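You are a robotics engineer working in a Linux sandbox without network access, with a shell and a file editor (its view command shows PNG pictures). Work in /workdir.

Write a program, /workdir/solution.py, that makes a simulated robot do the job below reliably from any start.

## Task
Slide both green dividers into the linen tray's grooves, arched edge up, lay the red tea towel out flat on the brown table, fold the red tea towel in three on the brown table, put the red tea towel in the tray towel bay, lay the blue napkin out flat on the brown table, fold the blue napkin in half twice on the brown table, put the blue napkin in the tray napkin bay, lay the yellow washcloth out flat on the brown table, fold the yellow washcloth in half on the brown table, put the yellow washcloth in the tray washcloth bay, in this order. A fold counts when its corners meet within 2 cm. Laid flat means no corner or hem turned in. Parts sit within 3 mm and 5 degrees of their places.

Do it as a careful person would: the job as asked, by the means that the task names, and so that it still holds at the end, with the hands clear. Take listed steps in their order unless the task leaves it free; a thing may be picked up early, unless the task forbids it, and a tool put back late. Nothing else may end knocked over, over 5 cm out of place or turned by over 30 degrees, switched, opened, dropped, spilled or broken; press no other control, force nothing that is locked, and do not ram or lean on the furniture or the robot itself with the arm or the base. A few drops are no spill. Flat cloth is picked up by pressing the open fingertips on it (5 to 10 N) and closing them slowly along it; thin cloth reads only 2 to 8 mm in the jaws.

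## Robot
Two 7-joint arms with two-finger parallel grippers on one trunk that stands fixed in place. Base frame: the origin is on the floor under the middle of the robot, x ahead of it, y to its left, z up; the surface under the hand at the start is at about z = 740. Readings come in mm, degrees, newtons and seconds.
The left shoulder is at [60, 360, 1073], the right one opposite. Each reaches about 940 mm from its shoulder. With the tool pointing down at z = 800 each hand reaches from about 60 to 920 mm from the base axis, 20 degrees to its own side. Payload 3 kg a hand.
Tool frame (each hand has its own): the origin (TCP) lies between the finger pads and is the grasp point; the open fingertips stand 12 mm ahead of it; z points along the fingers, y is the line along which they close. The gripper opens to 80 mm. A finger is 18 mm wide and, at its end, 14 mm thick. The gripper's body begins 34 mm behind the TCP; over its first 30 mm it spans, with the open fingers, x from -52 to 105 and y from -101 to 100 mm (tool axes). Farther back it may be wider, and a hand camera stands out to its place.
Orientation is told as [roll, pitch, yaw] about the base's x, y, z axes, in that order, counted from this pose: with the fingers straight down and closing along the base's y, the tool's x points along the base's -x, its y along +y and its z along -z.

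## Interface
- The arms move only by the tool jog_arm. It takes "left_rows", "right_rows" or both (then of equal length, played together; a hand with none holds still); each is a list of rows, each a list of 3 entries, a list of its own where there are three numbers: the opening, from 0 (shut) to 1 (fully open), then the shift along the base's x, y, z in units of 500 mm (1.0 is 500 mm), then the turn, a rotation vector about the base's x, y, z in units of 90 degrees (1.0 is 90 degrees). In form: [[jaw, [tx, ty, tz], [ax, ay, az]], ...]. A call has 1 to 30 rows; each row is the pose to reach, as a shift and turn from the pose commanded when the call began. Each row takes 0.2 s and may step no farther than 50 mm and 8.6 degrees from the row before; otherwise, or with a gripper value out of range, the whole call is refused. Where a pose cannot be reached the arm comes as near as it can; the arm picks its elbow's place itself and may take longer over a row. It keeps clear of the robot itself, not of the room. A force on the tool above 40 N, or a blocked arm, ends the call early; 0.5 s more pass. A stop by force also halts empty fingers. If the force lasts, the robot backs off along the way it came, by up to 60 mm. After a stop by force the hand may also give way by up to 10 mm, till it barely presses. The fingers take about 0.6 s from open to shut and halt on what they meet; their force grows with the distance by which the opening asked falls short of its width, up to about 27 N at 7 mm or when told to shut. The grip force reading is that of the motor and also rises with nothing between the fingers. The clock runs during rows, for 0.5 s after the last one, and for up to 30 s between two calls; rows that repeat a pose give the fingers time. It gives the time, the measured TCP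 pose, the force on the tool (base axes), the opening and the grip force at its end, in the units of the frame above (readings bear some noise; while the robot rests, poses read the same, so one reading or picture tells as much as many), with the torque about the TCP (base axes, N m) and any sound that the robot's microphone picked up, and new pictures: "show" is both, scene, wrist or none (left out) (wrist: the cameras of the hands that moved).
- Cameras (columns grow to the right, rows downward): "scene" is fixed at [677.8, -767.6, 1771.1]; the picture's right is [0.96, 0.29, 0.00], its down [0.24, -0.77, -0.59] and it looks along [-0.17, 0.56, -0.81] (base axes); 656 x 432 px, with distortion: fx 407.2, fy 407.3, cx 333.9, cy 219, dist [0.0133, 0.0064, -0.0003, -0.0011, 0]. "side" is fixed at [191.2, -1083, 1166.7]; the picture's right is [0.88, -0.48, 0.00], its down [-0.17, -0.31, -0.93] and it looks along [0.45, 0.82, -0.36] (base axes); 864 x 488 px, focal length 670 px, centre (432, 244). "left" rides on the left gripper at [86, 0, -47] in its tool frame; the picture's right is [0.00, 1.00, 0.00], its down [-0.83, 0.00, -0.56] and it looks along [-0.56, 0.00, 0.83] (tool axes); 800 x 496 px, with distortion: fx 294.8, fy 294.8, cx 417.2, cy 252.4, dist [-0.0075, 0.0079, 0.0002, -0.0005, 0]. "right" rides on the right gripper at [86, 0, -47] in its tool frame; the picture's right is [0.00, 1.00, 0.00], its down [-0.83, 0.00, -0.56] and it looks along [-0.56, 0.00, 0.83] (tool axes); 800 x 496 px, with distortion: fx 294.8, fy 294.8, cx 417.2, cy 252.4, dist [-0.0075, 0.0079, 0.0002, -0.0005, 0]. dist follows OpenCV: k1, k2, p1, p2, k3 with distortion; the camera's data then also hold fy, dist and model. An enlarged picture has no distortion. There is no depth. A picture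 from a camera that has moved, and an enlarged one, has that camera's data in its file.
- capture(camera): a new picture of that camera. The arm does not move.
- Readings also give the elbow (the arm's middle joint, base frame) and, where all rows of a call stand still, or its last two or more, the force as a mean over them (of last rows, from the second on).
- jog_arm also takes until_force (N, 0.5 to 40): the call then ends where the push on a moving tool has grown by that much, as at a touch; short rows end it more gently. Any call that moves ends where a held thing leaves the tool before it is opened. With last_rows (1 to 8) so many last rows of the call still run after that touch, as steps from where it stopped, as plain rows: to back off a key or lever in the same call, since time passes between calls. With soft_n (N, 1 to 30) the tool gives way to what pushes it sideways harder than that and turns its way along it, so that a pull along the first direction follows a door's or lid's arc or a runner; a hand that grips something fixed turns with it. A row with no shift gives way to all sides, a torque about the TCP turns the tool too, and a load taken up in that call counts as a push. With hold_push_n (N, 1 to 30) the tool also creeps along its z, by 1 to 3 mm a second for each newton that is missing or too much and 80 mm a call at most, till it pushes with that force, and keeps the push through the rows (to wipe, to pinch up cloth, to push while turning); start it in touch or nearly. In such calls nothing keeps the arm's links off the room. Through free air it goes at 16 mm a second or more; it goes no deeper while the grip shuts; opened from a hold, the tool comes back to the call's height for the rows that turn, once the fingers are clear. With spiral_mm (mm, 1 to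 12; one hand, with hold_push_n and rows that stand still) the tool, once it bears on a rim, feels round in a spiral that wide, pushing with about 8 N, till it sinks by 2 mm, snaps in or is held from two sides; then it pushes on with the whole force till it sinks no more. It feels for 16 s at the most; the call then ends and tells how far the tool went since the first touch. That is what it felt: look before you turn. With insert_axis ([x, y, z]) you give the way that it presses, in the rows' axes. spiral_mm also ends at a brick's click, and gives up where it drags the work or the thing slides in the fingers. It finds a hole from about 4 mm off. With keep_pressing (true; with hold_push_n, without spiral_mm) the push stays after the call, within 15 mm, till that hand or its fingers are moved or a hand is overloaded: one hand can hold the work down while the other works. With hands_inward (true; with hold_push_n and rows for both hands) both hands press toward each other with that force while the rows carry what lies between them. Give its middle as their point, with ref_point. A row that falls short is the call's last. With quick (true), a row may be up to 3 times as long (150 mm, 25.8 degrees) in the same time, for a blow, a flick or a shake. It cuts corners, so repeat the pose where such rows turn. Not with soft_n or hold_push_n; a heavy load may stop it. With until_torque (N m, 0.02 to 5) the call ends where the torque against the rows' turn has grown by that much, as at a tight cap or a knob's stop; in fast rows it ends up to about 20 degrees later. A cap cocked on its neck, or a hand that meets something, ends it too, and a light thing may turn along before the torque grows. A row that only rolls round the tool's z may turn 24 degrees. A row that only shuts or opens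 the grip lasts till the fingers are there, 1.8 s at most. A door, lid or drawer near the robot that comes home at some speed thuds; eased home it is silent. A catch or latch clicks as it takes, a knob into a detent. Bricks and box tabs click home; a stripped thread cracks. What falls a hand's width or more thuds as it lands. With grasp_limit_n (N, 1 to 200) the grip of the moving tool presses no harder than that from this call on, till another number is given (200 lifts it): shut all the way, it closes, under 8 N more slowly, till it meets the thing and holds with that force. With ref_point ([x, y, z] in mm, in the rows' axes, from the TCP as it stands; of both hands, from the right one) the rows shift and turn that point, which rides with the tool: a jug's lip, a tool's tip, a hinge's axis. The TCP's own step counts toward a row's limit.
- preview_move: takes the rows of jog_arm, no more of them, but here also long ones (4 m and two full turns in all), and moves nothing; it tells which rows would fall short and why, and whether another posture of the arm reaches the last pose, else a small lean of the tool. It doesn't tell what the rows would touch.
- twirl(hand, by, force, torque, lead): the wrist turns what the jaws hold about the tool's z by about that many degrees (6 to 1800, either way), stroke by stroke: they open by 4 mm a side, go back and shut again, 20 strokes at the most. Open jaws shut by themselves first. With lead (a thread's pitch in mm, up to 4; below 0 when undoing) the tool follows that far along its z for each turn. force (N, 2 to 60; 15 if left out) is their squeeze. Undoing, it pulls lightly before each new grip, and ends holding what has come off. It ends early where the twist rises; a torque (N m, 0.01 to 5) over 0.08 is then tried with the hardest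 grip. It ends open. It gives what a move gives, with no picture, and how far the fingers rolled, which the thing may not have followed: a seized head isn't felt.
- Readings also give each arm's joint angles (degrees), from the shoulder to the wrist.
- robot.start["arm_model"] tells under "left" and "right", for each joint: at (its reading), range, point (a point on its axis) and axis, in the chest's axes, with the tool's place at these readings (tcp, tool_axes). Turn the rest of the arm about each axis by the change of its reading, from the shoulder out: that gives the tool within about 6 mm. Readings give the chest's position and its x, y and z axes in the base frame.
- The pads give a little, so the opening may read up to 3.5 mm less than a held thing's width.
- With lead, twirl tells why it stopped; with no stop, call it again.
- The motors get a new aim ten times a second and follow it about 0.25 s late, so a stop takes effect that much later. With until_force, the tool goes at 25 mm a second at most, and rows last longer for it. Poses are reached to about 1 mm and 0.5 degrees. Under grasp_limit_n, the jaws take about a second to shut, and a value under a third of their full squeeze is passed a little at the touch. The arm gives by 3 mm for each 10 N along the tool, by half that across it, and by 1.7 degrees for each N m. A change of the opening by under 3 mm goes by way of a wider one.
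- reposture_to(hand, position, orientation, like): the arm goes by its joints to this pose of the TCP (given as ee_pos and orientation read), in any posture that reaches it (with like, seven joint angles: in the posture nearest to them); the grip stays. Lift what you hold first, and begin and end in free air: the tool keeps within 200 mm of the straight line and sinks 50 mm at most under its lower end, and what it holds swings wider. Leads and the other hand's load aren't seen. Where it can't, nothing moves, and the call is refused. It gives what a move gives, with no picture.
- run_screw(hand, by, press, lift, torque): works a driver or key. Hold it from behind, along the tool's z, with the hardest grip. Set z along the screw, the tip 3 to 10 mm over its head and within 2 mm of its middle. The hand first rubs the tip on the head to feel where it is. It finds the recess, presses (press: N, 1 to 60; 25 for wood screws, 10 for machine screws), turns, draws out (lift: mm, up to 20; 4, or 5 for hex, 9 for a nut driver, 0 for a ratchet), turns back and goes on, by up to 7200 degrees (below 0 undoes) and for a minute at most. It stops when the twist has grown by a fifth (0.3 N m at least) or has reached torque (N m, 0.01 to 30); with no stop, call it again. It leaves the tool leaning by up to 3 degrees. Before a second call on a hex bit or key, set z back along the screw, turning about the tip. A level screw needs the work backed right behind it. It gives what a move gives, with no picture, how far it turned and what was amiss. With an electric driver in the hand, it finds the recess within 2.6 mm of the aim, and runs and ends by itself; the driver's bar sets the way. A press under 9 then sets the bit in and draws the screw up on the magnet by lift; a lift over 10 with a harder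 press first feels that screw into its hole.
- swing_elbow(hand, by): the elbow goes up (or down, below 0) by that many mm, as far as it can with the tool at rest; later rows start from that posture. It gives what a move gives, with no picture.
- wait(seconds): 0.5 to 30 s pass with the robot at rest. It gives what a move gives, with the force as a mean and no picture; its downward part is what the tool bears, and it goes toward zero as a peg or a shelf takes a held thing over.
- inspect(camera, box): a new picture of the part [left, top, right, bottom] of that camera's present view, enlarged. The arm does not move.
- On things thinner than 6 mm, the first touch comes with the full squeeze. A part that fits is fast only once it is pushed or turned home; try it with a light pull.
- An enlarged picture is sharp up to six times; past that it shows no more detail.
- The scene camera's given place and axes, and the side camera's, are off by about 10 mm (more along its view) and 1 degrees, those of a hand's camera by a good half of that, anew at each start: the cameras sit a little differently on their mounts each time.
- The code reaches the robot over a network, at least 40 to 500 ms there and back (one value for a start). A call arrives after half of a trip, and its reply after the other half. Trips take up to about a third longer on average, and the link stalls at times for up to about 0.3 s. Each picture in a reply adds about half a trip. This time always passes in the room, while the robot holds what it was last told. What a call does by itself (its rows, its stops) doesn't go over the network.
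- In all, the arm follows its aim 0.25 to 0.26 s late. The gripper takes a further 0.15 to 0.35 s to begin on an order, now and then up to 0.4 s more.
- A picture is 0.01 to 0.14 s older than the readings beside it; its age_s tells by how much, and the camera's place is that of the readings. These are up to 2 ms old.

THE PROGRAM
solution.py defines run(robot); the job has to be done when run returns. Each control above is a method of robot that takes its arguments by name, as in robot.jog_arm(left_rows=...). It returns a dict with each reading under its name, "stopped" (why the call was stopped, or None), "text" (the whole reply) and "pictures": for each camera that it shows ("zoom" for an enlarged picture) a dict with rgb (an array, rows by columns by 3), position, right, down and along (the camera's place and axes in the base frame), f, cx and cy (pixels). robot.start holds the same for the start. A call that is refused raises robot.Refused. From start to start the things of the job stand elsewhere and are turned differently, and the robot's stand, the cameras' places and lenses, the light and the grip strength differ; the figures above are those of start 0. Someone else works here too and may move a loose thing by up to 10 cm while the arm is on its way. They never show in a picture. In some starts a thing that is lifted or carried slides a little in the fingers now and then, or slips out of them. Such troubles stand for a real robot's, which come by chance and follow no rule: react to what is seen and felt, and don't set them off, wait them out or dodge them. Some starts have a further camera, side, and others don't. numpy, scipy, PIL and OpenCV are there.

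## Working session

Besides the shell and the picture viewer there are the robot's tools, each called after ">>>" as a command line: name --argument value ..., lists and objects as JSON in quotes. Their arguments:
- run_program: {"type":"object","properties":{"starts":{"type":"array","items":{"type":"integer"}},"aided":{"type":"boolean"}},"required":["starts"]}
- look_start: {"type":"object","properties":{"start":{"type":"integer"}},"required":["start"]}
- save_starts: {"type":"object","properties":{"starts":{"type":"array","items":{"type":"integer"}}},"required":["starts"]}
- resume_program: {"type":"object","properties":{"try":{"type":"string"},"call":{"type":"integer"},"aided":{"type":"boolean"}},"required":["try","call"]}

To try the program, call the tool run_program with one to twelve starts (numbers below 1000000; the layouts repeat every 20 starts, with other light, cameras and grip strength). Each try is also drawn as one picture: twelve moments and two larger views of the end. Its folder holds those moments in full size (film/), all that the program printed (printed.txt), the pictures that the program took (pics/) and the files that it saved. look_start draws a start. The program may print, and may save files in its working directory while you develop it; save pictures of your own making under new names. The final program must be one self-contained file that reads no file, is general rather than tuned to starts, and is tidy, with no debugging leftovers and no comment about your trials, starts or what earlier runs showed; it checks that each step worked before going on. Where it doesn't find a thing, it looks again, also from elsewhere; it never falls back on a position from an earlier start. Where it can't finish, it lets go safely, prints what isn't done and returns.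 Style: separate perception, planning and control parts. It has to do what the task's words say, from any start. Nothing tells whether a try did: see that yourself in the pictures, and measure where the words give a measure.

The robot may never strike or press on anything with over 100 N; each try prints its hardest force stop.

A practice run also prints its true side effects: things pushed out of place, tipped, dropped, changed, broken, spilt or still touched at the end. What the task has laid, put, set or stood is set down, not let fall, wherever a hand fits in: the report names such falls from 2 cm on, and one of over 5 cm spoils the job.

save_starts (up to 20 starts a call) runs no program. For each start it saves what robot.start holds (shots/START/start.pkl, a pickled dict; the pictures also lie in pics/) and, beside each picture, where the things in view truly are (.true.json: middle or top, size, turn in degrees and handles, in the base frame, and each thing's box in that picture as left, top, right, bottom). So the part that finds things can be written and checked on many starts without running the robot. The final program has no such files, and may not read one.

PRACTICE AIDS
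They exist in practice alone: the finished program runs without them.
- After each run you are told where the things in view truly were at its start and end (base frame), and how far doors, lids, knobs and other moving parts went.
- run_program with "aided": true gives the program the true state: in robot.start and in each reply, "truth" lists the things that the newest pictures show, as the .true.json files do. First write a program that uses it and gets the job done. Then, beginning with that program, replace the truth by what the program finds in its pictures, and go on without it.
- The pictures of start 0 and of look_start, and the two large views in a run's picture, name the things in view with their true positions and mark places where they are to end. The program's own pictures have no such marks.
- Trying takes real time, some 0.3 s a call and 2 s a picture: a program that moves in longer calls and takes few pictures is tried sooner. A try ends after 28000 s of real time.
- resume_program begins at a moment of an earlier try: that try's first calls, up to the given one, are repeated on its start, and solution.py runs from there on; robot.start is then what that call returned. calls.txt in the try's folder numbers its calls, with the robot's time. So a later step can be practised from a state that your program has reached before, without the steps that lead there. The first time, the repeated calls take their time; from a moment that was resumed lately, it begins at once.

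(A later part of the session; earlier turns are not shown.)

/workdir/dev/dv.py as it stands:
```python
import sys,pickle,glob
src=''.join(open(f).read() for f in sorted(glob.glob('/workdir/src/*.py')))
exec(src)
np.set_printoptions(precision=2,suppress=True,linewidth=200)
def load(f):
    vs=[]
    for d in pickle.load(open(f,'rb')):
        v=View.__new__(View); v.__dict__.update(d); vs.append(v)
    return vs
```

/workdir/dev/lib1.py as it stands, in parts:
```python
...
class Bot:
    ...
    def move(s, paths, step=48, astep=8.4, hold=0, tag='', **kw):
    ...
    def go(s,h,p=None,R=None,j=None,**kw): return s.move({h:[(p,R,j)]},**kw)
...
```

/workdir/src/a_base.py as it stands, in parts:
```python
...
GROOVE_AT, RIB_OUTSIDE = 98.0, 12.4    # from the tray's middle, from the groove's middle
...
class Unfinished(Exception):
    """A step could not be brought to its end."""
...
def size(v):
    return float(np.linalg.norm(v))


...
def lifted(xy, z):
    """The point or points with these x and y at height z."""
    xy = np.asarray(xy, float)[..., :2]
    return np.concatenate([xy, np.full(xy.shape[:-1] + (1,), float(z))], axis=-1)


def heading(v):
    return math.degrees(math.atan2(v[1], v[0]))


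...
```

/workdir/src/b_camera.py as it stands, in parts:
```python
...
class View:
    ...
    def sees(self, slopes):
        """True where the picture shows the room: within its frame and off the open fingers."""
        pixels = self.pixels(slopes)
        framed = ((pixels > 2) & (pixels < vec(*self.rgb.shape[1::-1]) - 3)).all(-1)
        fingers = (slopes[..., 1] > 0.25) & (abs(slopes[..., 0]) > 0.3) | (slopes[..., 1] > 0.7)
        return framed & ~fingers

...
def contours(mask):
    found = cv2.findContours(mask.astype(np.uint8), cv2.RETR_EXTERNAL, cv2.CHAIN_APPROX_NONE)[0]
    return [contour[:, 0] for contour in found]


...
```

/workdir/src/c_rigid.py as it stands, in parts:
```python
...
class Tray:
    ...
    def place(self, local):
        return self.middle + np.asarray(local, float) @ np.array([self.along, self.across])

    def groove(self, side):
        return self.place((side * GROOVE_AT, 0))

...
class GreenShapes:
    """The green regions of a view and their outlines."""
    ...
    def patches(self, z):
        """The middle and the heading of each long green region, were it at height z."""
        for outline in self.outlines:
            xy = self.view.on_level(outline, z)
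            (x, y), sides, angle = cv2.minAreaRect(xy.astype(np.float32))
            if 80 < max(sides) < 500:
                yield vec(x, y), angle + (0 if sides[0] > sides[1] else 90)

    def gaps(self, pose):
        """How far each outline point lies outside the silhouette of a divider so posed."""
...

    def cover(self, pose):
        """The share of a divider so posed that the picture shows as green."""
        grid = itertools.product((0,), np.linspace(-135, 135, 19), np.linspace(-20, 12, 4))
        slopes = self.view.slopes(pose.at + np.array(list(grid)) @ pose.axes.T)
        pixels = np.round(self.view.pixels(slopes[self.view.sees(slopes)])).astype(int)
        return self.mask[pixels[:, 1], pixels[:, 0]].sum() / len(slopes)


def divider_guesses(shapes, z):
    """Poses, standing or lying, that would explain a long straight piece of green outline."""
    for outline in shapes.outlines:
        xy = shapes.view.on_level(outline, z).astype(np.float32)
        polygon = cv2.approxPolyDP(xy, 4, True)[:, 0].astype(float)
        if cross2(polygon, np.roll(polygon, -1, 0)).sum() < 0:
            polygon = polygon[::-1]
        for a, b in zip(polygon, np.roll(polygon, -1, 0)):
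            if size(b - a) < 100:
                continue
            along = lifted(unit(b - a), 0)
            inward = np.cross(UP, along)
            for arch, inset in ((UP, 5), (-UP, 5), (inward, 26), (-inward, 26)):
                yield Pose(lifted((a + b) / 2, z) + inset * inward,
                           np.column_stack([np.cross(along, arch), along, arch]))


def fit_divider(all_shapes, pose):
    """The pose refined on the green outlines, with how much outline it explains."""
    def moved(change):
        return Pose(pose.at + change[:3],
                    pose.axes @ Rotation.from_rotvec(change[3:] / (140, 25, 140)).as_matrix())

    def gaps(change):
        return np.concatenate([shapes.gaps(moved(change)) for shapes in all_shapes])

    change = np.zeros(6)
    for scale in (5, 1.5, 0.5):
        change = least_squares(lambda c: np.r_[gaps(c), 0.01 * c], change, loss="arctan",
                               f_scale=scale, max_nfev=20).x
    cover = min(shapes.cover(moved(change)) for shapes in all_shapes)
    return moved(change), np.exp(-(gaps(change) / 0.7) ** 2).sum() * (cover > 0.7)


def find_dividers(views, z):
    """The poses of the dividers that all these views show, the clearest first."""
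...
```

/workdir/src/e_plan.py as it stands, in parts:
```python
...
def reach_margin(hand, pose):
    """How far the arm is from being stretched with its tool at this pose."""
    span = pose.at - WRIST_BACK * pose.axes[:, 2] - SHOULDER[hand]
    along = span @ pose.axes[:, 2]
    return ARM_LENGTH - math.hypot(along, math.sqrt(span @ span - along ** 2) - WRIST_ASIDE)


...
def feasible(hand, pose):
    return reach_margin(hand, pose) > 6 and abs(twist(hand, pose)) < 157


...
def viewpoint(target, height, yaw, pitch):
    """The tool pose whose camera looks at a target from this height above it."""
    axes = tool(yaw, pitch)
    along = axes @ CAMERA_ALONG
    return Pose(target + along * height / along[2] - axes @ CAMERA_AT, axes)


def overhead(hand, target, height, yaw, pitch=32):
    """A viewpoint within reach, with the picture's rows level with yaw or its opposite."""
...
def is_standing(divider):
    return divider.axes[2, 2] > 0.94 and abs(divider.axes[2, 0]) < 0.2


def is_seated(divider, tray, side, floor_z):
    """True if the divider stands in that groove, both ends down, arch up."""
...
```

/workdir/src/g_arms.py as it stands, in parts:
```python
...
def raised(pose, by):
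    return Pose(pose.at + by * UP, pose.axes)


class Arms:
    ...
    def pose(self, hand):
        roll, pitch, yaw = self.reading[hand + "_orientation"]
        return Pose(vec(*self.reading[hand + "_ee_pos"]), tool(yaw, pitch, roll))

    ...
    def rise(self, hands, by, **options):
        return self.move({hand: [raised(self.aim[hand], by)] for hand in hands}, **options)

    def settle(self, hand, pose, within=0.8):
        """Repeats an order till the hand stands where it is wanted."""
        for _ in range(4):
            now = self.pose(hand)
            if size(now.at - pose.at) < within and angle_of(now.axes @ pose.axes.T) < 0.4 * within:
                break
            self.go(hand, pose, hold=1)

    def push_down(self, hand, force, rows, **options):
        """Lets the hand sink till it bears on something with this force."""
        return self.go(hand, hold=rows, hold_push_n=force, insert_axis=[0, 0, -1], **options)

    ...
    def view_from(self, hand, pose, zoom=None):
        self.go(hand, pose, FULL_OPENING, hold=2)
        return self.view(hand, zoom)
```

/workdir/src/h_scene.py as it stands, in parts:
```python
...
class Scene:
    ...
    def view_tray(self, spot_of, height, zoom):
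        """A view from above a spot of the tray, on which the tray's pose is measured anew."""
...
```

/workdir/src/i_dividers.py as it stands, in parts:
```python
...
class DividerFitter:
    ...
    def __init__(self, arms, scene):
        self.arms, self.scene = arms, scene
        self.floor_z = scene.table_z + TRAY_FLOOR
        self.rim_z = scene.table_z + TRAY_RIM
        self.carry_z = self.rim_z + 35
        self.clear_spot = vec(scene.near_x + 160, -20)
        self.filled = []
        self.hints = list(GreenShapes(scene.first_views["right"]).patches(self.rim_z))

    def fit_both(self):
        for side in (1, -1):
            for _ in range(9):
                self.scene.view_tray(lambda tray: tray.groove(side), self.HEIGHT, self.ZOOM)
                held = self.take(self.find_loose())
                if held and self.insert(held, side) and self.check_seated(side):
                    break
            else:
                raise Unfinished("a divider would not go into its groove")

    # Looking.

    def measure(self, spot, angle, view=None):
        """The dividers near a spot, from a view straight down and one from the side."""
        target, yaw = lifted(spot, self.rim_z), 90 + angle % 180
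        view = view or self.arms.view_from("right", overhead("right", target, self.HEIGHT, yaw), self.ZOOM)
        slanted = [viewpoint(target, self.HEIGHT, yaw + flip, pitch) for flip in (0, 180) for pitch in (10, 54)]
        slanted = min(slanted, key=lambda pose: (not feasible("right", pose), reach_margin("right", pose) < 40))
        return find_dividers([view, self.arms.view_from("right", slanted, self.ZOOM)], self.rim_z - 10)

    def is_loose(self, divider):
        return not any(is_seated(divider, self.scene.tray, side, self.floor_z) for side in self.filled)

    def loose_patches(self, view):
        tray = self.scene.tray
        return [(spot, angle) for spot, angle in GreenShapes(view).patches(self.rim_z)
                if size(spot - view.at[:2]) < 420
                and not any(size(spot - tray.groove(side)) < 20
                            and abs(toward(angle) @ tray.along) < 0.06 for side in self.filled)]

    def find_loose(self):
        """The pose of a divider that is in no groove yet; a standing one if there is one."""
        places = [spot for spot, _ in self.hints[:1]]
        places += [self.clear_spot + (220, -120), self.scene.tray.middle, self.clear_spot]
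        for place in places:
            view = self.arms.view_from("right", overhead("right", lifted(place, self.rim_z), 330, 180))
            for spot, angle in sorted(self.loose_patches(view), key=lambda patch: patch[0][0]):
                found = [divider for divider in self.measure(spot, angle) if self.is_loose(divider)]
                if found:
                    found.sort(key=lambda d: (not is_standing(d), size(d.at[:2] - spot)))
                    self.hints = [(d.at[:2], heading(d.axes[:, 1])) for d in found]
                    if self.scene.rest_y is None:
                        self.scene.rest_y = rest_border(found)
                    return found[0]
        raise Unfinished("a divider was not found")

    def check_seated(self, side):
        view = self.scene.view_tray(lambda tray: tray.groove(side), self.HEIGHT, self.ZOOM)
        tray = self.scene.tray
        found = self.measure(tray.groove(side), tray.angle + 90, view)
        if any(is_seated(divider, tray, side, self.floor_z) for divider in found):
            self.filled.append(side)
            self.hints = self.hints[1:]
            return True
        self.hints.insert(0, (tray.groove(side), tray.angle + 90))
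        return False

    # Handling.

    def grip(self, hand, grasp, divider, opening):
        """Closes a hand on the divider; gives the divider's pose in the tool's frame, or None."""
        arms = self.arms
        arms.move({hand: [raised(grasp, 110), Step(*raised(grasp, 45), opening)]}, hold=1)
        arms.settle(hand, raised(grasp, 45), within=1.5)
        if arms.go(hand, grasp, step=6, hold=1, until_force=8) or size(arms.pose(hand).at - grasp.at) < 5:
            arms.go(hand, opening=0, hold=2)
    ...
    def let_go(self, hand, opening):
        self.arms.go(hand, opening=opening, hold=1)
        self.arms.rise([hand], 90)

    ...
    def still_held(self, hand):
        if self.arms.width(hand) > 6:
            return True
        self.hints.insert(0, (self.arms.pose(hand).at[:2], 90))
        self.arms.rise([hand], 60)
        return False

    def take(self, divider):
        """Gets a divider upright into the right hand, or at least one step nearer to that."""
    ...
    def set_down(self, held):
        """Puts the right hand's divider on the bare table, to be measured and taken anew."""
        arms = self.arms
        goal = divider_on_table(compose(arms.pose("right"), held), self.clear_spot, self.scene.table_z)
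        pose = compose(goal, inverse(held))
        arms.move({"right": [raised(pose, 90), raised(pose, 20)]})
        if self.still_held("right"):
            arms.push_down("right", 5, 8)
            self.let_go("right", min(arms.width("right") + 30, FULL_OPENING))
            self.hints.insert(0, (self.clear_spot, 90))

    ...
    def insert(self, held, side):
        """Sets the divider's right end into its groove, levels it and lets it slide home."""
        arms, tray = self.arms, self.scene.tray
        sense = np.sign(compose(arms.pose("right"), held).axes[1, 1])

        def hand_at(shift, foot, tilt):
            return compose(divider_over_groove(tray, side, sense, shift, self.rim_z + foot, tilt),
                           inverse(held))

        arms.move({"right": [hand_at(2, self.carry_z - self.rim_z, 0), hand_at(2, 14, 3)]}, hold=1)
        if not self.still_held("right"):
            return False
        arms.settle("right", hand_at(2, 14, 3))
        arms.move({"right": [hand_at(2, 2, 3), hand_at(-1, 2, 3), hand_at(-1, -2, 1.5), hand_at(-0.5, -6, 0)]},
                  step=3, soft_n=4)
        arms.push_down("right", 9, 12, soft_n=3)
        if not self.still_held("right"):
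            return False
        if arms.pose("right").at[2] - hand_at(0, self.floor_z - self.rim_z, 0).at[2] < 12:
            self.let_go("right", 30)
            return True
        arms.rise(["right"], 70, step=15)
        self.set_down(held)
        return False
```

```bash
cd /workdir && grep -n "DIV\|STOP\|DROP\|still\|set_down" runs/008_start3/log.txt | cut -c1-200 | head -30; echo; cut -c1-170 runs/008_start19/log.txt | sed -n 28,75p
```

```text
17:    DIV [ 644.5 -118.2  771.3] yaw 0.1 arch [ 1.3  0.2 57.3]
18:    DIV [ 693.3 -118.5  770.8] yaw 0.2 arch [-1.  -0.  57.3]
29:[25] set_down<insert t=58.7 STOP in row 14 (right hand): the force on the tool passed its limit at 4 r:[455.4,-18.9,798.4][0.3,0.1,90.3] F[-0.6  0.2 -0.6] w8.9
30:[26] push_down<set_down t=61.1 hold inse  r:[455.7,-18.6,798.3][0.3,0.1,90.2] F[-0.8 -1.3  5.3] w8.9
31:[27] let_go<set_down t=62.9  r:[455.6,-18.5,798.3][0.2,0.2,90.2] F[ 0.4 -0.7 -0.3] w39.0
32:[28] let_go<set_down t=63.9  r:[455.1,-20.6,886.4][0.3,0.1,90.2] F[ 0.6 -0.4 -0.4] w39.0
42:    DIV [455.7 -21.3 766.5] yaw 0.2 arch [ 0.1  0.  57.3]
46:[40] lift<take t=84.3 STOP in row 6 (right hand): the held thing left the tool; the commanded  r:[455.7,-22.1,857.7][0.2,0.1,90.2] F[ 0.   0.1 -0.2] w0.0
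47:[41] still_held<lift t=85.3  r:[456.4,-22.2,916.9][0.2,0.0,90.1] F[0.  0.2 0.3] w0.0
57:    DIV [455.6 -22.3 766.3] yaw 0.0 arch [ 0.2 -0.1 57.3]
63:DROP
66:[57] still_held<insert t=110.7  r:[455.1,-22.5,917.1][0.1,-0.1,90.2] F[-0.2  0.6  0.6] w0.1
82:    DIV [455.6 -21.4 766.4] yaw 0.1 arch [ 0.2 -0.1 57.3]
98:    DIV [ 723.6 -481.1  774.9] yaw 0.0 arch [ 1.6 -0.  57.3]
108:    DIV [ 692.6 -118.4  771.2] yaw 0.0 arch [ 1.7 -0.1 57.3]
127:    DIV [ 527.8 -480.8  774.8] yaw 0.0 arch [ 1.1  0.3 57.3]

[24] let_go<insert t=56.9  r:[722.6,-480.1,783.4][0.0,-0.4,90.1] F[-0.2 -0.4 -0.2] w30.1
[25] let_go<insert t=57.9  r:[721.1,-477.6,868.2][-0.1,-0.4,90.1] F[ 0.7 -0.1 -0.3] w30.1
[26] view_tray<check_seated t=61.5  r:[683.8,-480.7,958.6][0.0,32.0,179.6] F[-0.1  0.8 -0.1] w79.6
[27] inspect view_tray<check_seated
    TRAY (array([ 624.5, -478.8]), np.float64(-0.01))
[28] measure<check_seated t=63.2  r:[762.6,-478.2,982.6][-0.1,10.2,-179.9] F[0.5 0.6 0.2] w79.6
[29] inspect measure<check_seated
    DIV [ 721.  -479.3  772. ] yaw -0.1 arch [ 1.9 -0.  57.3]
[30] view_tray<fit_both t=67.6  r:[484.2,-480.5,959.3][-0.1,32.1,179.7] F[ 1.1 -0.4 -0.5] w79.6
[31] inspect view_tray<fit_both
    TRAY (array([ 624.5, -478.7]), np.float64(-0.03))
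[32] find_loose<fit_both t=70.5  r:[721.4,-133.9,1032.6][0.0,31.7,-179.9] F[ 0.9 -0.4  0.1] w79.6
[33] capture find_loose<fit_both
[34] measure<find_loose t=73.0  r:[682.1,-452.4,959.0][0.2,32.1,-179.4] F[-0.9 -0.8  0.6] w79.6
[35] inspect measure<find_loose
[36] measure<find_loose t=74.8  r:[761.9,-450.2,985.2][0.1,9.8,-179.6] F[0.8 0.2 0.6] w79.6
[37] inspect measure<find_loose
    DIV [ 720.9 -479.3  771.8] yaw 0.0 arch [ 1.9  0.1 57.3]
[38] measure<find_loose t=78.2  r:[722.5,-119.7,957.6][0.0,32.2,153.8] F[-0.2  0.2  0.3] w79.6
[39] inspect measure<find_loose
[40] measure<find_loose t=79.9  r:[790.4,-158.1,983.3][-0.2,9.8,153.7] F[-0.5  0.  -0.2] w79.6
[41] inspect measure<find_loose
    DIV [ 755.2 -138.7  769.5] yaw -26.3 arch [ 2.  -0.8 57.3]
[42] grip<take t=84.2  r:[754.7,-139.0,826.4][0.2,0.1,63.6] F[0.5 0.2 0. ] w30.5
[43] settle<grip t=85.2  r:[754.6,-139.0,825.5][-0.2,0.3,63.6] F[-0.1  0.4 -0.4] w30.5
[44] grip<take t=87.8 unti  r:[754.5,-140.3,778.3][-0.2,0.4,63.6] F[0.3 0.  0.2] w30.5
[45] grip<take t=89.4  r:[754.6,-140.5,778.5][0.2,0.0,63.6] F[-1.1 -1.   0.4] w9.9
[46] lift<take t=91.0  r:[756.2,-141.0,856.5][0.2,0.1,63.6] F[-0.7  0.7 -1.1] w9.9
[47] insert<insert t=93.8  r:[524.0,-482.1,832.9][-0.2,-3.1,90.4] F[-0.4 -0.5  0. ] w9.9
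[48] settle<insert t=94.8  r:[525.5,-479.6,833.7][-0.2,-3.1,89.9] F[-0.1  0.  -0.5] w9.9
[49] settle<insert t=95.8  r:[527.0,-480.2,833.3][-0.2,-3.1,89.9] F[ 0.6  0.6 -0.8] w9.9
[50] settle<insert t=96.8  r:[526.6,-480.5,834.2][0.3,-3.1,89.9] F[ 0.7 -0.1 -1.2] w9.9
[51] insert<insert t=99.3 soft  r:[526.6,-481.5,814.2][0.2,-0.5,90.0] F[-0.6 -1.9  0.8] w9.9
[52] push_down<insert t=102.5 hold inse soft  r:[526.6,-483.4,799.0][0.1,-1.5,90.0] F[-1.5 -2.6  3.8] w9.9
[53] insert<insert t=104.1  r:[527.0,-483.0,868.1][0.2,-1.0,90.0] F[-0.8  0.1 -0.5] w9.9
[54] set_down<insert t=107.3  r:[455.3,-20.6,796.0][-0.2,0.0,90.0] F[-0.2 -0.8 -0.4] w9.9
[55] push_down<set_down t=109.7 hold inse  r:[455.3,-20.9,783.5][-0.1,0.5,90.0] F[-0.3  0.2  1. ] w9.9
[56] let_go<set_down t=111.0  r:[455.2,-21.0,782.4][-0.3,-0.2,90.0] F[ 0.3 -0.5  0.3] w39.8
[57] let_go<set_down t=112.2  r:[455.1,-21.2,871.7][-0.2,-0.1,90.1] F[-0.6 -0.2  0.7] w39.8
[58] view_tray<fit_both t=115.7  r:[488.7,-480.8,961.3][0.2,32.3,-179.9] F[-0.3  0.3 -0.3] w79.8
[59] inspect view_tray<fit_both
    TRAY (array([ 624.5, -480. ]), np.float64(-0.09))
[60] find_loose<fit_both t=118.9  r:[416.5,-20.0,1026.6][0.3,31.8,-179.9] F[ 0.4 -0.8 -0.1] w79.8
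[61] capture find_loose<fit_both
[62] measure<find_loose t=120.5  r:[416.3,-16.6,960.4][0.2,31.8,-179.5] F[0.8 0.1 0.3] w79.8
[63] inspect measure<find_loose
[64] measure<find_loose t=122.2  r:[494.6,-18.1,984.6][0.1,10.0,-179.6] F[ 0.4  0.  -0.6] w79.8
[65] inspect measure<find_loose
```

```bash
cd /workdir && cut -c1-170 runs/008_start3/log.txt | sed -n 17,30p; cat > /tmp/a.py <<'EOF'
exec(open('/workdir/dev/dv.py').read())
ims=[]
for f in ['runs/008_start8/div032.pkl','runs/008_start17/div014.pkl']:
    vs=load(f)
    sh=[GreenShapes(v) for v in vs]
    print([len(s.points) for s in sh],[len(s.outlines) for s in sh])
    for g in divider_guesses(sh[0],775):
        p,sup=fit_divider(sh,g)
        if sup>0: print(p.at,p.axes[:,2],round(sup),[round(float(s.cover(p)),2) for s in sh],[int((abs(s.gaps(p))<1.2).sum()) for s in sh])
    for v,s in zip(vs,sh):
        im=v.rgb.copy()
        for c in contours(s.mask): im[c[:,1],c[:,0]]=(255,0,255)
        ims.append(im[150:400])
im=np.vstack([np.hstack(ims[:2]),np.hstack(ims[2:])])
cv2.imwrite('v/a.png',cv2.resize(im[...,::-1],None,fx=0.9,fy=0.9))
EOF
python3 /tmp/a.py
```

```text
    DIV [ 644.5 -118.2  771.3] yaw 0.1 arch [ 1.3  0.2 57.3]
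    DIV [ 693.3 -118.5  770.8] yaw 0.2 arch [-1.  -0.  57.3]
[15] grip<take t=36.9  r:[644.3,-116.1,826.2][-0.2,0.2,90.1] F[-0.7 -0.7  0. ] w30.1
[16] settle<grip t=37.9  r:[644.1,-117.8,827.1][-0.2,0.2,90.0] F[ 0.4  0.2 -0.9] w30.1
[17] grip<take t=40.5 unti  r:[645.4,-119.1,780.4][-0.2,0.2,90.1] F[-0.4 -0.1  0.4] w30.1
[18] grip<take t=42.4  r:[645.5,-119.0,780.6][0.2,0.4,90.1] F[0.6 0.  0.5] w9.7
[19] lift<take t=44.0  r:[644.8,-121.3,855.8][0.3,0.4,90.1] F[ 0.3  1.  -0.7] w9.7
[20] insert<insert t=46.5  r:[724.0,-482.6,833.6][-0.1,-3.0,90.1] F[-0.3  0.1 -0.2] w9.7
[21] settle<insert t=47.5  r:[723.4,-480.9,835.2][-0.2,-3.0,90.1] F[ 0.1  0.  -0.6] w9.7
[22] insert<insert t=50.3 soft  r:[723.4,-480.0,815.2][0.5,-1.0,90.0] F[-0.8  1.5  0.4] w9.5
[23] push_down<insert t=53.5 hold inse soft  r:[723.7,-479.0,806.5][0.3,-0.8,90.0] F[-1.4  1.3 10. ] w8.8
[24] insert<insert t=55.1  r:[722.6,-479.3,871.6][0.4,-0.8,90.0] F[-0.2  0.2 -1.5] w8.8
[25] set_down<insert t=58.7 STOP in row 14 (right hand): the force on the tool passed its limit at 4 r:[455.4,-18.9,798.4][0.3,0.1,90.3] F[-0.6  0.2 -0.6] w8.9
[26] push_down<set_down t=61.1 hold inse  r:[455.7,-18.6,798.3][0.3,0.1,90.2] F[-0.8 -1.3  5.3] w8.9
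[203, 194] [2, 2]
[ 724.32 -481.37  775.12] [0. 0. 1.] 266 [1.0, 1.0] [188, 141]
[ 723.92 -474.9   772.53] [-0.02  0.   -1.  ] 266 [1.0, 1.0] [172, 120]
[ 724.32 -481.37  775.12] [0. 0. 1.] 266 [1.0, 1.0] [188, 141]
[ 723.92 -474.9   772.53] [-0.02  0.   -1.  ] 266 [1.0, 1.0] [172, 120]
[385, 349] [2, 2]
[ 760.85 -151.92  768.27] [ 0.06 -0.    1.  ] 184 [1.0, 1.0] [162, 113]
[ 759.89 -162.03  771.54] [-0.09  0.01 -1.  ] 184 [0.99, 0.99] [150, 75]
[ 760.85 -151.92  768.27] [ 0.06 -0.    1.  ] 184 [1.0, 1.0] [162, 113]
[ 759.89 -162.03  771.54] [-0.09  0.01 -1.  ] 184 [0.99, 0.99] [150, 75]
[ 808.11 -157.3   767.4 ] [ 0.03 -0.01  1.  ] 201 [0.82, 1.0] [107, 157]
[ 807.68 -165.36  767.48] [-0.02  0.   -1.  ] 142 [0.99, 0.99] [91, 101]
[ 808.11 -157.3   767.4 ] [ 0.03 -0.01  1.  ] 201 [0.82, 1.0] [107, 157]
[ 808.87 -148.72  767.5 ] [-0.04  0.01 -1.  ] 155 [0.92, 0.97] [94, 111]
```

View /workdir/v/a.png

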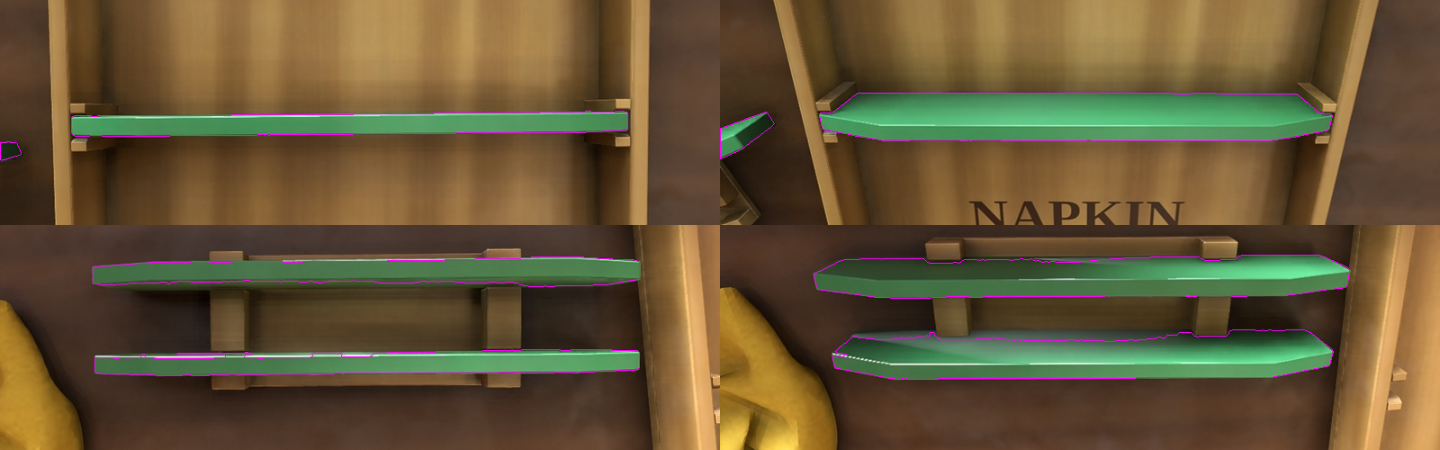

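```bash
cd /workdir && python3 - <<'EOF'
s=open('src/c_rigid.py').read()
s=s.replace('''    return moved(change), np.exp(-(gaps(change) / 0.7) ** 2).sum() * (cover > 0.7)
''','''    arch_down = moved(change).axes[2, 2] < -0.94
    support = np.exp(-(gaps(change) / 1.2) ** 2).sum() * (0.85 if arch_down else 1)
    return moved(change), support * (cover > 0.7)
''')
open('src/c_rigid.py','w').write(s)
s=open('src/i_dividers.py').read()
old=s[s.index('    def fit_both(self):'):s.index('    # Looking.')]
s=s.replace(old,'''    def fit_both(self):
        for side in (1, -1):
            for attempt in range(10):
                occupants = self.look_at_groove(side, attempt)
                if occupants is None:
                    continue
                if any(is_seated(divider, self.scene.tray, side, self.floor_z) for divider in occupants):
                    self.filled.append(side)
                    break
                held = self.take(occupants[0] if occupants else self.find_loose())
                if held:
                    self.insert(held, side)
            else:
                raise Unfinished("a divider would not go into its groove")

''')
old=s[s.index('    def measure(self'):s.index('    def is_loose')]
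s=s.replace(old,'''    def measure(self, spot, angle, view=None, variant=0):
        """The dividers near a spot, from a view straight down and one from either side."""
        target, yaw = lifted(spot, self.rim_z), 90 + angle % 180
        view = view or self.arms.view_from("right", overhead("right", target, self.HEIGHT, yaw), self.ZOOM)
        slanted = [viewpoint(target, self.HEIGHT, yaw + flip, pitch)
                   for flip in (0, 180) for pitch in ((10, 54), (54, 10))[variant % 2]]
        slanted = min(slanted, key=lambda pose: (not feasible("right", pose), reach_margin("right", pose) < 40))
        return find_dividers([view, self.arms.view_from("right", slanted, self.ZOOM)], self.rim_z - 10)

    def look_at_groove(self, side, variant):
        """The dividers in or over a groove; None if something green there can't be made out."""
        view = self.scene.view_tray(lambda tray: tray.groove(side), self.HEIGHT, self.ZOOM)
        tray = self.scene.tray
        line = lifted(tray.place(np.stack(np.meshgrid(side * GROOVE_AT + np.arange(-6, 7, 3),
                                                      np.arange(-140, 141, 4)), -1)), self.rim_z)
        if GreenShapes(view).share(line.reshape(-1, 3)) < 0.02:
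            return []
        found = self.measure(tray.groove(side), tray.angle + 90, view, variant)
        return [divider for divider in found if self.is_loose(divider)] or None

''')
old=s[s.index('    def check_seated'):s.index('    # Handling.')]
s=s.replace(old,'')
s=s.replace('''        for place in places:
            view = self.arms.view_from("right", overhead("right", lifted(place, self.rim_z), 330, 180))
            for spot, angle in sorted(self.loose_patches(view), key=lambda patch: patch[0][0]):
                found = [divider for divider in self.measure(spot, angle) if self.is_loose(divider)]
                if found:
                    found.sort(key=lambda d: (not is_standing(d), size(d.at[:2] - spot)))
                    self.hints = [(d.at[:2], heading(d.axes[:, 1])) for d in found]
''','''        for variant, place in enumerate(places):
            view = self.arms.view_from("right", overhead("right", lifted(place, self.rim_z), 330, 180))
            for spot in sorted(self.loose_patches(view), key=lambda patch: size(patch[0] - place) > 120):
                found = list(filter(self.is_loose, self.measure(*spot, variant=variant)))
                if found:
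                    found.sort(key=lambda divider: (not is_standing(divider), divider.at[0]))
                    self.hints = [divider.at[:2] for divider in found[1:]]
''')
s=s.replace('''        places = [spot for spot, _ in self.hints[:1]]
        places += [self.clear_spot + (220, -120), self.scene.tray.middle, self.clear_spot]
''','''        places = self.hints[:1] + [self.clear_spot + (220, -120), self.scene.tray.middle, self.clear_spot]
''')
s=s.replace('''        self.hints = list(GreenShapes(scene.first_views["right"]).patches(self.rim_z))
''','''        self.hints = [spot for spot, _ in GreenShapes(scene.first_views["right"]).patches(self.rim_z)]
''')
s=s.replace('''self.hints.insert(0, (self.arms.pose(hand).at[:2], 90))''','''self.hints.insert(0, self.arms.pose(hand).at[:2])''')
s=s.replace('''self.hints.insert(0, (self.clear_spot, 90))''','''self.hints.insert(0, self.clear_spot)''')
s=s.replace('''        arms.move({"right": [raised(pose, 90), raised(pose, 20)]})
        if self.still_held("right"):
            arms.push_down("right", 5, 8)
''','''        arms.move({"right": [raised(pose, 110), raised(pose, 60)]})
        if self.still_held("right"):
            arms.go("right", raised(pose, 4), step=6, until_force=4)
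            arms.push_down("right", 5, 8)
''')
old=s[s.index('        if not self.still_held("right"):\n            return False\n        arms.settle("right", hand_at'):]
s=s.replace(old,'''        if not self.still_held("right"):
            return
        arms.settle("right", hand_at(2, 14, 3))
        arms.move({"right": [hand_at(2, 2, 3), hand_at(-1, 2, 3), hand_at(-1, -2, 1.5), hand_at(-0.5, -6, 0)]},
                  step=3, soft_n=4)
        arms.push_down("right", 9, 12, soft_n=3)
        if not self.still_held("right"):
            return
        if arms.pose("right").at[2] - hand_at(0, self.floor_z - self.rim_z, 0).at[2] < 12:
            self.let_go("right", 30)
        else:
            arms.rise(["right"], 70, step=15)
            self.set_down(held)
''')
open('src/i_dividers.py','w').write(s)
s=open('src/c_rigid.py').read()
old=s[s.index('    def cover(self, pose):'):s.index('def divider_guesses')]
s=s.replace(old,'''    def share(self, points):
        """The share of these points that the picture shows as green."""
        slopes = self.view.slopes(points)
        pixels = np.round(self.view.pixels(slopes[self.view.sees(slopes)])).astype(int)
        return self.mask[pixels[:, 1], pixels[:, 0]].sum() / len(slopes)

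    def cover(self, pose):
        grid = itertools.product((0,), np.linspace(-135, 135, 19), np.linspace(-20, 12, 4))
        return self.share(pose.at + np.array(list(grid)) @ pose.axes.T)


''')
open('src/c_rigid.py','w').write(s)
EOF
cat > /tmp/a.py <<'EOF'
exec(open('/workdir/dev/dv.py').read())
for d in sorted(glob.glob('runs/008_start*')):
    out=[]
    for f in sorted(glob.glob(d+'/div*.pkl'))[:4]:
        r=find_dividers(load(f),775)
        out.append(f[-7:-4]+':'+' '.join('(%.0f %.1f a%.1f)'%(*p.at[:2],p.axes[2,2]) for p in r))
    print(d[9:],*out)
EOF
python3 /tmp/a.py; cat dev/lib1.py dev/per1.py
```

```text
start0 014:(779 -140.9 a1.0) (828 -140.1 a1.0) 030:(723 -479.5 a1.0) 038:(724 -479.2 a1.0) 042:(828 -141.3 a1.0)
start1 014:(700 -148.8 a1.0) (653 -155.9 a1.0) 030:(617 -162.3 a-0.4) (699 -148.5 a1.0) 048:(724 -480.3 a1.0) 056:(616 -162.2 a-0.5)
start11 014:(762 -142.2 a1.0) (808 -129.4 a1.0) 030:(772 -287.0 a-0.2) 043:(772 -287.3 a-0.2) 056:(772 -287.3 a-0.2)
start12 014:(698 -158.2 a1.0) (649 -157.3 a1.0) 028:(725 -479.9 a1.0) 036:(698 -158.4 a1.0) 053:(612 -303.8 a1.0)
start14 014:(715 -88.3 a1.0) (762 -75.7 a1.0) 031:(682 -400.3 a1.0) 046:(675 -431.2 a1.0) 054:(763 -76.9 a1.0)
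start15 014:(718 -132.9 a1.0) (766 -137.3 a1.0) 033:(722 -481.9 a1.0) 041:(722 -480.7 a1.0) 045:(762 -136.6 a1.0)
start17 014:(761 -151.9 a1.0) (808 -157.3 a1.0) 028:(722 -480.4 a1.0) 036:(722 -480.8 a1.0) 040:(759 -152.9 a1.0)
start19 014:(713 -118.3 a1.0) (756 -139.3 a1.0) 029:(721 -479.3 a1.0) 037:(721 -479.3 a1.0) 041:(755 -138.7 a1.0)
start3 014:(644 -118.2 a1.0) (693 -118.5 a1.0) 036:(456 -21.4 a1.0) 049:(456 -22.3 a1.0) 069:(456 -21.4 a1.0)
start7 014:(791 -138.3 a1.0) (838 -131.6 a1.0) 029:(724 -480.3 a1.0) 037:(724 -480.2 a1.0) 041:(840 -132.3 a1.0)
start8 014:(616 -162.3 a1.0) (662 -144.7 a1.0) 032:(724 -481.4 a1.0) 040:(661 -145.7 a1.0) 066:(458 -18.1 a1.0)
start9 014:(698 -126.1 a1.0) (743 -142.4 a1.0) 029:(721 -480.8 a1.0) 037:(722 -480.6 a1.0) 041:(742 -142.5 a1.0)
import math, time, pickle, os
import numpy as np, cv2
from scipy.spatial.transform import Rotation as Rot

R_DOWN = np.diag([-1.0, 1.0, -1.0])
ZT=740.0; TIP=12.3
def V(*a): return np.array(a, float)
def unit(v): v=np.array(v,float); return v/np.linalg.norm(v)
def tool(yaw=0.0, pitch=0.0, roll=0.0):
    return Rot.from_euler('xyz', [roll, pitch, yaw], degrees=True).as_matrix() @ R_DOWN
LOG=None
def log(*a):
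    global LOG
    if LOG is None: LOG=open('log.txt','w')
    print(*a,file=LOG,flush=True)
class Bot:
    def __init__(s, robot):
        s.r = robot; s.last = robot.start; s.jaw = {h: min(1,max(0,robot.start[h+'_gripper_width']/80)) for h in ('left','right')}
        for h in s.jaw:
            if s.jaw[h]<0.15: s.jaw[h]=0
        s.n=0; s.t0=time.time(); s.aim={}; s.T={}
        for h in s.jaw: s.sync(h)
        s.note(robot.start)
    def note(s,r):
        for t in r.get('truth') or []: s.T[t['name']]=t
    def sync(s,h): s.aim[h]=(s.pos(h),s.rot(h))
    def pos(s,h): return np.array(s.last[h+'_ee_pos'],float)
    def rot(s,h):
        r,p,y = s.last[h+'_orientation']; return tool(y,p,r)
    def log(s,tag='',hs=('left','right')):
        l=s.last
        log(f"[{s.n}] {tag} t={l['t']:.1f}",(l['stopped'] or '')[:70],*[f"{h[0]}:{l[h+'_ee_pos']} {l[h+'_orientation']} F{l.get(h+'_mean force',l[h+'_contact_force'])} w{l[h+'_gripper_width']}" for h in hs],*[k+l[k] for k in l if 'reach' in k or 'sound' in k or 'short' in k])
    def call(s,name,**kw):
        r=getattr(s.r,name)(**kw); s.n+=1
        if 'left_ee_pos' in r: s.last=r
        s.note(r)
        return r
    def move(s, paths, step=48, astep=8.4, hold=0, tag='', **kw):
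        hs=list(paths); cur={h:(*s.aim[h],s.jaw[h]) for h in hs}
        seq={h:[] for h in hs}
        for i in range(len(paths[hs[0]])):
            nxt={}; n=1
            for h in hs:
                p,R,j=paths[h][i]; c=cur[h]
                p=c[0] if p is None else np.array(p,float); R=c[1] if R is None else R; j=c[2] if j is None else j
                nxt[h]=(p,R,j)
                n=max(n,math.ceil(np.linalg.norm(p-c[0])/step),math.ceil(np.degrees(Rot.from_matrix(R@c[1].T).magnitude())/astep))
            for h in hs:
                c=cur[h]; p,R,j=nxt[h]; rv=Rot.from_matrix(R@c[1].T).as_rotvec()
                for k in range(1,n+1):
                    a=k/n; seq[h].append((c[0]+a*(p-c[0]),Rot.from_rotvec(a*rv).as_matrix()@c[1],j))
            cur=nxt
        for h in hs: seq[h]+= [seq[h][-1]]*hold
        N=len(seq[hs[0]])
        for a in range(0,N,30):
            rows={}
            for h in hs:
                b=s.aim[h]
                rows[h+'_rows']=[[float(j),((p-b[0])/500).tolist(),(Rot.from_matrix(R@b[1].T).as_rotvec()/(np.pi/2)).tolist()] for p,R,j in seq[h][a:a+30]]
                e=seq[h][min(N,a+30)-1]; s.aim[h]=e[:2]; s.jaw[h]=e[2]
            k=dict(kw)
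            if a+30<N: k.pop('show',None)
            r=s.call('jog_arm',**rows,**k)
            for h in hs:
                if r['stopped'] or 'hold_push_n' in kw or np.linalg.norm(s.pos(h)-s.aim[h][0])>8: s.sync(h)
            if r['stopped']: break
        s.log(tag,hs)
        return r
    def go(s,h,p=None,R=None,j=None,**kw): return s.move({h:[(p,R,j)]},**kw)
    def shot(s,cam,name,box=None):
        r=s.call('inspect',camera=cam,box=box) if box else s.call('capture',camera=cam)
        p=list(r['pictures'].values())[0]
        cv2.imwrite(f's{s.n:03d}_{name}.jpg',p['rgb'][:,:,::-1]); return p
    def zoom(s,cam,name,P,half):
        c=s.r.start['pictures'][cam]; q=np.array(P)-c['position']; d=q@c['along']
        u=c['cx']+c['f']*(q@c['right'])/d; v=c['cy']+c['f']*(q@c['down'])/d; H,W=c['rgb'].shape[:2]
        hh=min(H/2,c['f']*half/d); hw=min(W/2,hh*W/H); u=min(max(u,hw),W-hw); v=min(max(v,hh),H-hh)
        return s.shot(cam,name,[int(u-hw),int(v-hh),int(u+hw),int(v+hh)])
    def corners(s,name,tag=''):
        t=s.T[name]; c=np.array(t['corners'])
        log('    T',tag,name[:3],c.astype(int).tolist(),'top',t['top_z'],'sides',[int(np.linalg.norm(c[i]-c[(i+1)%4])) for i in range(4)],'diag',[int(np.linalg.norm(c[i]-c[i+2])) for i in range(2)])
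        return c
    def top(s,h,xy,name,height=430,other=None):
        R=tool(0,24); d=R@V(-0.5592,0,0.829); cam=V(xy[0],xy[1],ZT)+V(0,0,height)
        paths={h:[(cam-R@V(86,0,-47),R,1)]}
        if other: paths.update(other)
        s.move(paths,hold=2,tag='top')
        return s.shot(h,name,[150,20,684,351])
    def pinch(s,targets,opening=30,force=7,rows=6):
        """targets: hand -> (xy,R)"""
        j=opening/80
        s.move({h:[(V(*xy[:2],max(ZT+120,min(s.aim[h][0][2],ZT+200))),R,j),(V(*xy[:2],ZT+TIP+8),R,j)] for h,(xy,R) in targets.items()},hold=1,tag='above')
        s.move({h:[(None,None,j)]*4+[(None,None,j*(1-(k+1)/rows)) for k in range(rows)] for h in targets},hold=2,hold_push_n=force,tag='pinch')
RED,BLUE,YEL='red tea towel','blue napkin','yellow washcloth'
from scipy.optimize import least_squares
from scipy import ndimage as ndi
class View:
    def __init__(s,pic,mount=None,fingers=True):
        s.rgb=pic['rgb']
        A=np.column_stack([pic['right'],pic['down'],pic['along']]); u,_,vt=np.linalg.svd(A); s.A=u@vt
        s.c=np.array(pic['position'],float)
        if mount is not None:
            s.c=s.c+s.A@mount[:3]; s.A=s.A@Rot.from_rotvec(mount[3:]).as_matrix()
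        s.K=np.array([[pic['f'],0,pic['cx']],[0,pic.get('fy',pic['f']),pic['cy']],[0,0,1]],float)
        s.dist=np.array(pic.get('dist',np.zeros(5)),float)
    def project(s,P):
        q=(np.asarray(P,float)-s.c)@s.A
        z=np.maximum(q[...,2],1e-3)
        x,y=q[...,0]/z,q[...,1]/z; r2=np.minimum(x*x+y*y,10); k1,k2,p1,p2,k3=s.dist
        g=1+r2*(k1+r2*(k2+r2*k3))
        uv=np.stack([(x*g+2*p1*x*y+p2*(r2+2*x*x))*s.K[0,0]+s.K[0,2],(y*g+p1*(r2+2*y*y)+2*p2*x*y)*s.K[1,1]+s.K[1,2]],-1)
        return np.where((r2<3.5)[...,None],uv,-1e4)
    def norm(s,uv):
        n=cv2.undistortPoints(np.asarray(uv,float).reshape(-1,1,2),s.K,s.dist).reshape(-1,2)
        return np.column_stack([n,np.ones(len(n))])
class Plan:
    def __init__(s,v,centre,half,z,res=1.0):
        s.o=np.array(centre[:2],float)-half; s.res=res; n=(2*np.ones(2)*half/res).astype(int)
        X,Y=np.meshgrid(s.o[0]+res*np.arange(n[0]),s.o[1]+res*np.arange(n[1]),indexing='ij')
        uv=v.project(np.stack([X,Y,np.full_like(X,z)],-1)).astype(np.float32); h,w=v.rgb.shape[:2]
        ok=(uv[...,0]>1)&(uv[...,0]<w-2)&(uv[...,1]>1)&(uv[...,1]<h-2)
        a=np.abs(uv[...,0]-v.K[0,2])/v.K[0,0]; d=(uv[...,1]-v.K[1,2])/v.K[1,1]
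        s.ok=ok&~((d>0.25)&(a>0.3))&(d<0.7); s.X,s.Y=X,Y
        s.rgb=cv2.remap(v.rgb,uv[...,0],uv[...,1],cv2.INTER_CUBIC)
    def xy(s,cr): return s.o+s.res*np.asarray(cr,float)[...,::-1]
    def px(s,xy): return ((np.asarray(xy,float)-s.o)/s.res)[...,::-1]
def calibrate(pics,T,z):
    vs=[View(p) for p in pics]; sift=cv2.SIFT_create(1500,contrastThreshold=0.008); F=[]
    for v in vs:
        pl=Plan(v,T,420,z)
        kp,de=sift.detectAndCompute(cv2.cvtColor(pl.rgb,cv2.COLOR_RGB2GRAY),cv2.erode(pl.ok.astype(np.uint8),np.ones((15,15))))
        W=pl.xy([k.pt for k in kp]); F.append((W,de,v.norm(v.project(np.column_stack([W,np.full(len(W),z)])))))
    M=[]
    for i in range(len(vs)):
        for j in range(i):
            D=np.linalg.norm(F[i][0][:,None]-F[j][0][None],axis=2)<45
            for m in cv2.BFMatcher().knnMatch(F[i][1],F[j][1],k=2,mask=D.astype(np.uint8)):
                if len(m)==2 and m[0].distance<0.7*m[1].distance and m[0].distance<260:
                    M.append((i,j,*F[i][2][m[0].queryIdx],*F[j][2][m[0].trainIdx]))
    M=np.array(M); I=M[:,0].astype(int); J=M[:,1].astype(int)
    A=np.array([v.A for v in vs]); C=np.array([v.c for v in vs])
    def gaps(m):
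        R=Rot.from_rotvec(m[3:]).as_matrix(); c=C+A@m[:3]
        a=np.einsum('nij,nj->ni',A[I]@R,M[:,2:5]); b=np.einsum('nij,nj->ni',A[J]@R,M[:,5:8])
        nn=np.cross(a,b); nn/=np.linalg.norm(nn,axis=1)[:,None]
        return np.einsum('ni,ni->n',c[I]-c[J],nn)
    m=np.zeros(6); S=np.array([5,5,10,.01,.01,.01])
    for fs in (4,1.5,0.5):
        m=least_squares(lambda m:np.r_[gaps(m),0.5*m/S],m,loss='cauchy',f_scale=fs,x_scale=S).x
    return m
def disk(r): return cv2.getStructuringElement(cv2.MORPH_ELLIPSE,(2*r+1,2*r+1))
def morph(m,op,r): return cv2.morphologyEx(m.astype(np.uint8),op,disk(r))>0
def tones(pl,area):
    x=np.log(cv2.GaussianBlur(pl.rgb.astype(np.float32),(0,0),0.8)+4); t=x[area&pl.ok][::7]
    rg,gb=t[:,0]-t[:,1],t[:,1]-t[:,2]
    ref=np.median(t[(rg>0.08)&(rg<0.5)&(gb>0.08)&(gb<0.55)&(abs(rg-gb)<0.2)&(t[:,1]<5)],axis=0)
    y=x-ref
    return y[...,0]-y[...,1],y[...,1]-y[...,2],y.mean(-1)
def cloth_mask(pl,colour,area):
    u,v,l=tones(pl,area); area=area&pl.ok
    seeds={'red':(u-v>0.42)&(u>0.25)&(l>-0.7),'blue':(u+v<-1.1)&(v<-0.45)&(l>-1),'yellow':(v-u>0.55)&(u>-0.42)&(l>-0.3)}
    seeds={k:morph(m&area,cv2.MORPH_OPEN,2) for k,m in seeds.items()}
    loose={'red':((u-v>0.24)&(l>-0.55))|((l>0.5)&(v-u<0.15)&(u+v>-0.75)),'blue':(u+v<-0.8)&(v<-0.35),
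           'yellow':((v-u>0.3)&(u>-0.45)&(l>-0.1))|((v-u>0.6)&(u>-0.3)&(l>-0.9))|((l>0.75)&(u<0)&(u+v>-0.75))}[colour]
    seed=seeds[colour]
    if not seed.any(): return None
    near=ndi.distance_transform_edt(~seed)
    for k,m in seeds.items():
        if k!=colour and m.any(): loose&=near<ndi.distance_transform_edt(~m)+3
    m=loose&area&(near<{'red':24,'blue':10,'yellow':150}[colour])
    m=morph(ndi.binary_fill_holes(morph(m,cv2.MORPH_CLOSE,2)),cv2.MORPH_OPEN,1)
    lab,n=ndi.label(m)
    if n==0: return None
    m=lab==1+np.argmax(ndi.sum(seed,lab,range(1,n+1)))
    return m if m.sum()>3000 else None
def cross(a,b): return a[...,0]*b[...,1]-a[...,1]*b[...,0]
class Outline:
    def __init__(s,pl,m):
        s.pl,s.mask=pl,m; s.area=m.sum()*pl.res**2
        c=max(cv2.findContours(m.astype(np.uint8),cv2.RETR_EXTERNAL,cv2.CHAIN_APPROX_NONE)[0],key=len)[:,0]
        c=ndi.gaussian_filter1d(pl.xy(c),1.5,axis=0,mode='wrap')
        if cross(c,np.roll(c,-1,0)).sum()<0: c=c[::-1]
        c=np.vstack([c,c[:1]]); d=np.r_[0,np.cumsum(np.linalg.norm(np.diff(c,axis=0),axis=1))]; t=np.arange(0,d[-1],1.0)
        s.pts=np.column_stack([np.interp(t,d,c[:,0]),np.interp(t,d,c[:,1])]); s.centre=V(pl.X[m].mean(),pl.Y[m].mean())
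        s.corners=s.find()
    def arc(s,i,j): return s.pts[np.arange(i,j)%len(s.pts)]
    def find(s):
        p=s.pts; a=p-np.roll(p,16,0); b=np.roll(p,-16,0)-p
        turn=np.degrees(np.arctan2(cross(a,b),(a*b).sum(1))); out=[]
        for i in np.nonzero((turn>32)&(turn>=ndi.maximum_filter1d(turn,31,mode='wrap')))[0]:
            L=[]; bend=0
            for q in (s.arc(i-36,i-4)[::-1],s.arc(i+5,i+37)):
                m=q.mean(0); _,sv,vt=np.linalg.svd(q-m); d=vt[0]*np.sign(vt[0]@(q[-1]-q[0])); L.append((m,d)); bend=max(bend,sv[1]/np.sqrt(len(q)))
            (m0,d0),(m1,d1)=L; ang=np.degrees(np.arccos(np.clip(d0@d1,-1,1)))
            k=cross(d0,d1); tip=m0+d0*cross(m1-m0,d1)/k if abs(k)>0.2 else p[i]
            blunt=np.linalg.norm(s.arc(i-8,i+9)-tip,axis=1).min()
            score=np.exp(-0.5*((ang-89)/11)**2-0.5*(max(blunt-1.5,0)/2.0)**2-0.5*(max(bend-0.35,0)/0.7)**2)
            out.append(dict(i=i,p=tip if blunt<4 else p[i],d=(d0,d1),inward=unit(d0+d1) if ang<150 else unit(V(-a[i,1]-b[i,1],a[i,0]+b[i,0])),angle=ang,blunt=blunt,bend=bend,score=score))
        return out
    def draw(s,name,marks=()):
        im=s.pl.rgb[:,:,::-1].copy(); im[~s.pl.ok]//=3
        cv2.polylines(im,[np.round(s.pl.px(s.pts)).astype(np.int32)],True,(0,255,0),1)
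        for c in s.corners:
            q=np.round(s.pl.px(c['p'])).astype(int); cv2.circle(im,tuple(q),3,(255,255,0),1)
            cv2.putText(im,f"{c['angle']:.0f}/{c['score']:.2f}",tuple(np.round(s.pl.px(c['p']-c['inward']*18)).astype(int)-[30,-4]),0,0.45,(255,255,255),1)
        for p in marks: cv2.circle(im,tuple(np.round(s.pl.px(p)).astype(int)),7,(255,0,255),2)
        q=np.round(s.pl.px(s.centre)).astype(int)+300; im=np.pad(im,((300,300),(300,300),(0,0)))
        cv2.imwrite(name,im[q[1]-250:q[1]+250,q[0]-280:q[0]+280])
def aim(target, height, yaw, pitch):
    R=tool(yaw,pitch); d=R@V(-0.5592,0,0.829)
    cam=np.array(target)-d*height/-d[2]
    return cam-R@V(86,0,-47),R
```

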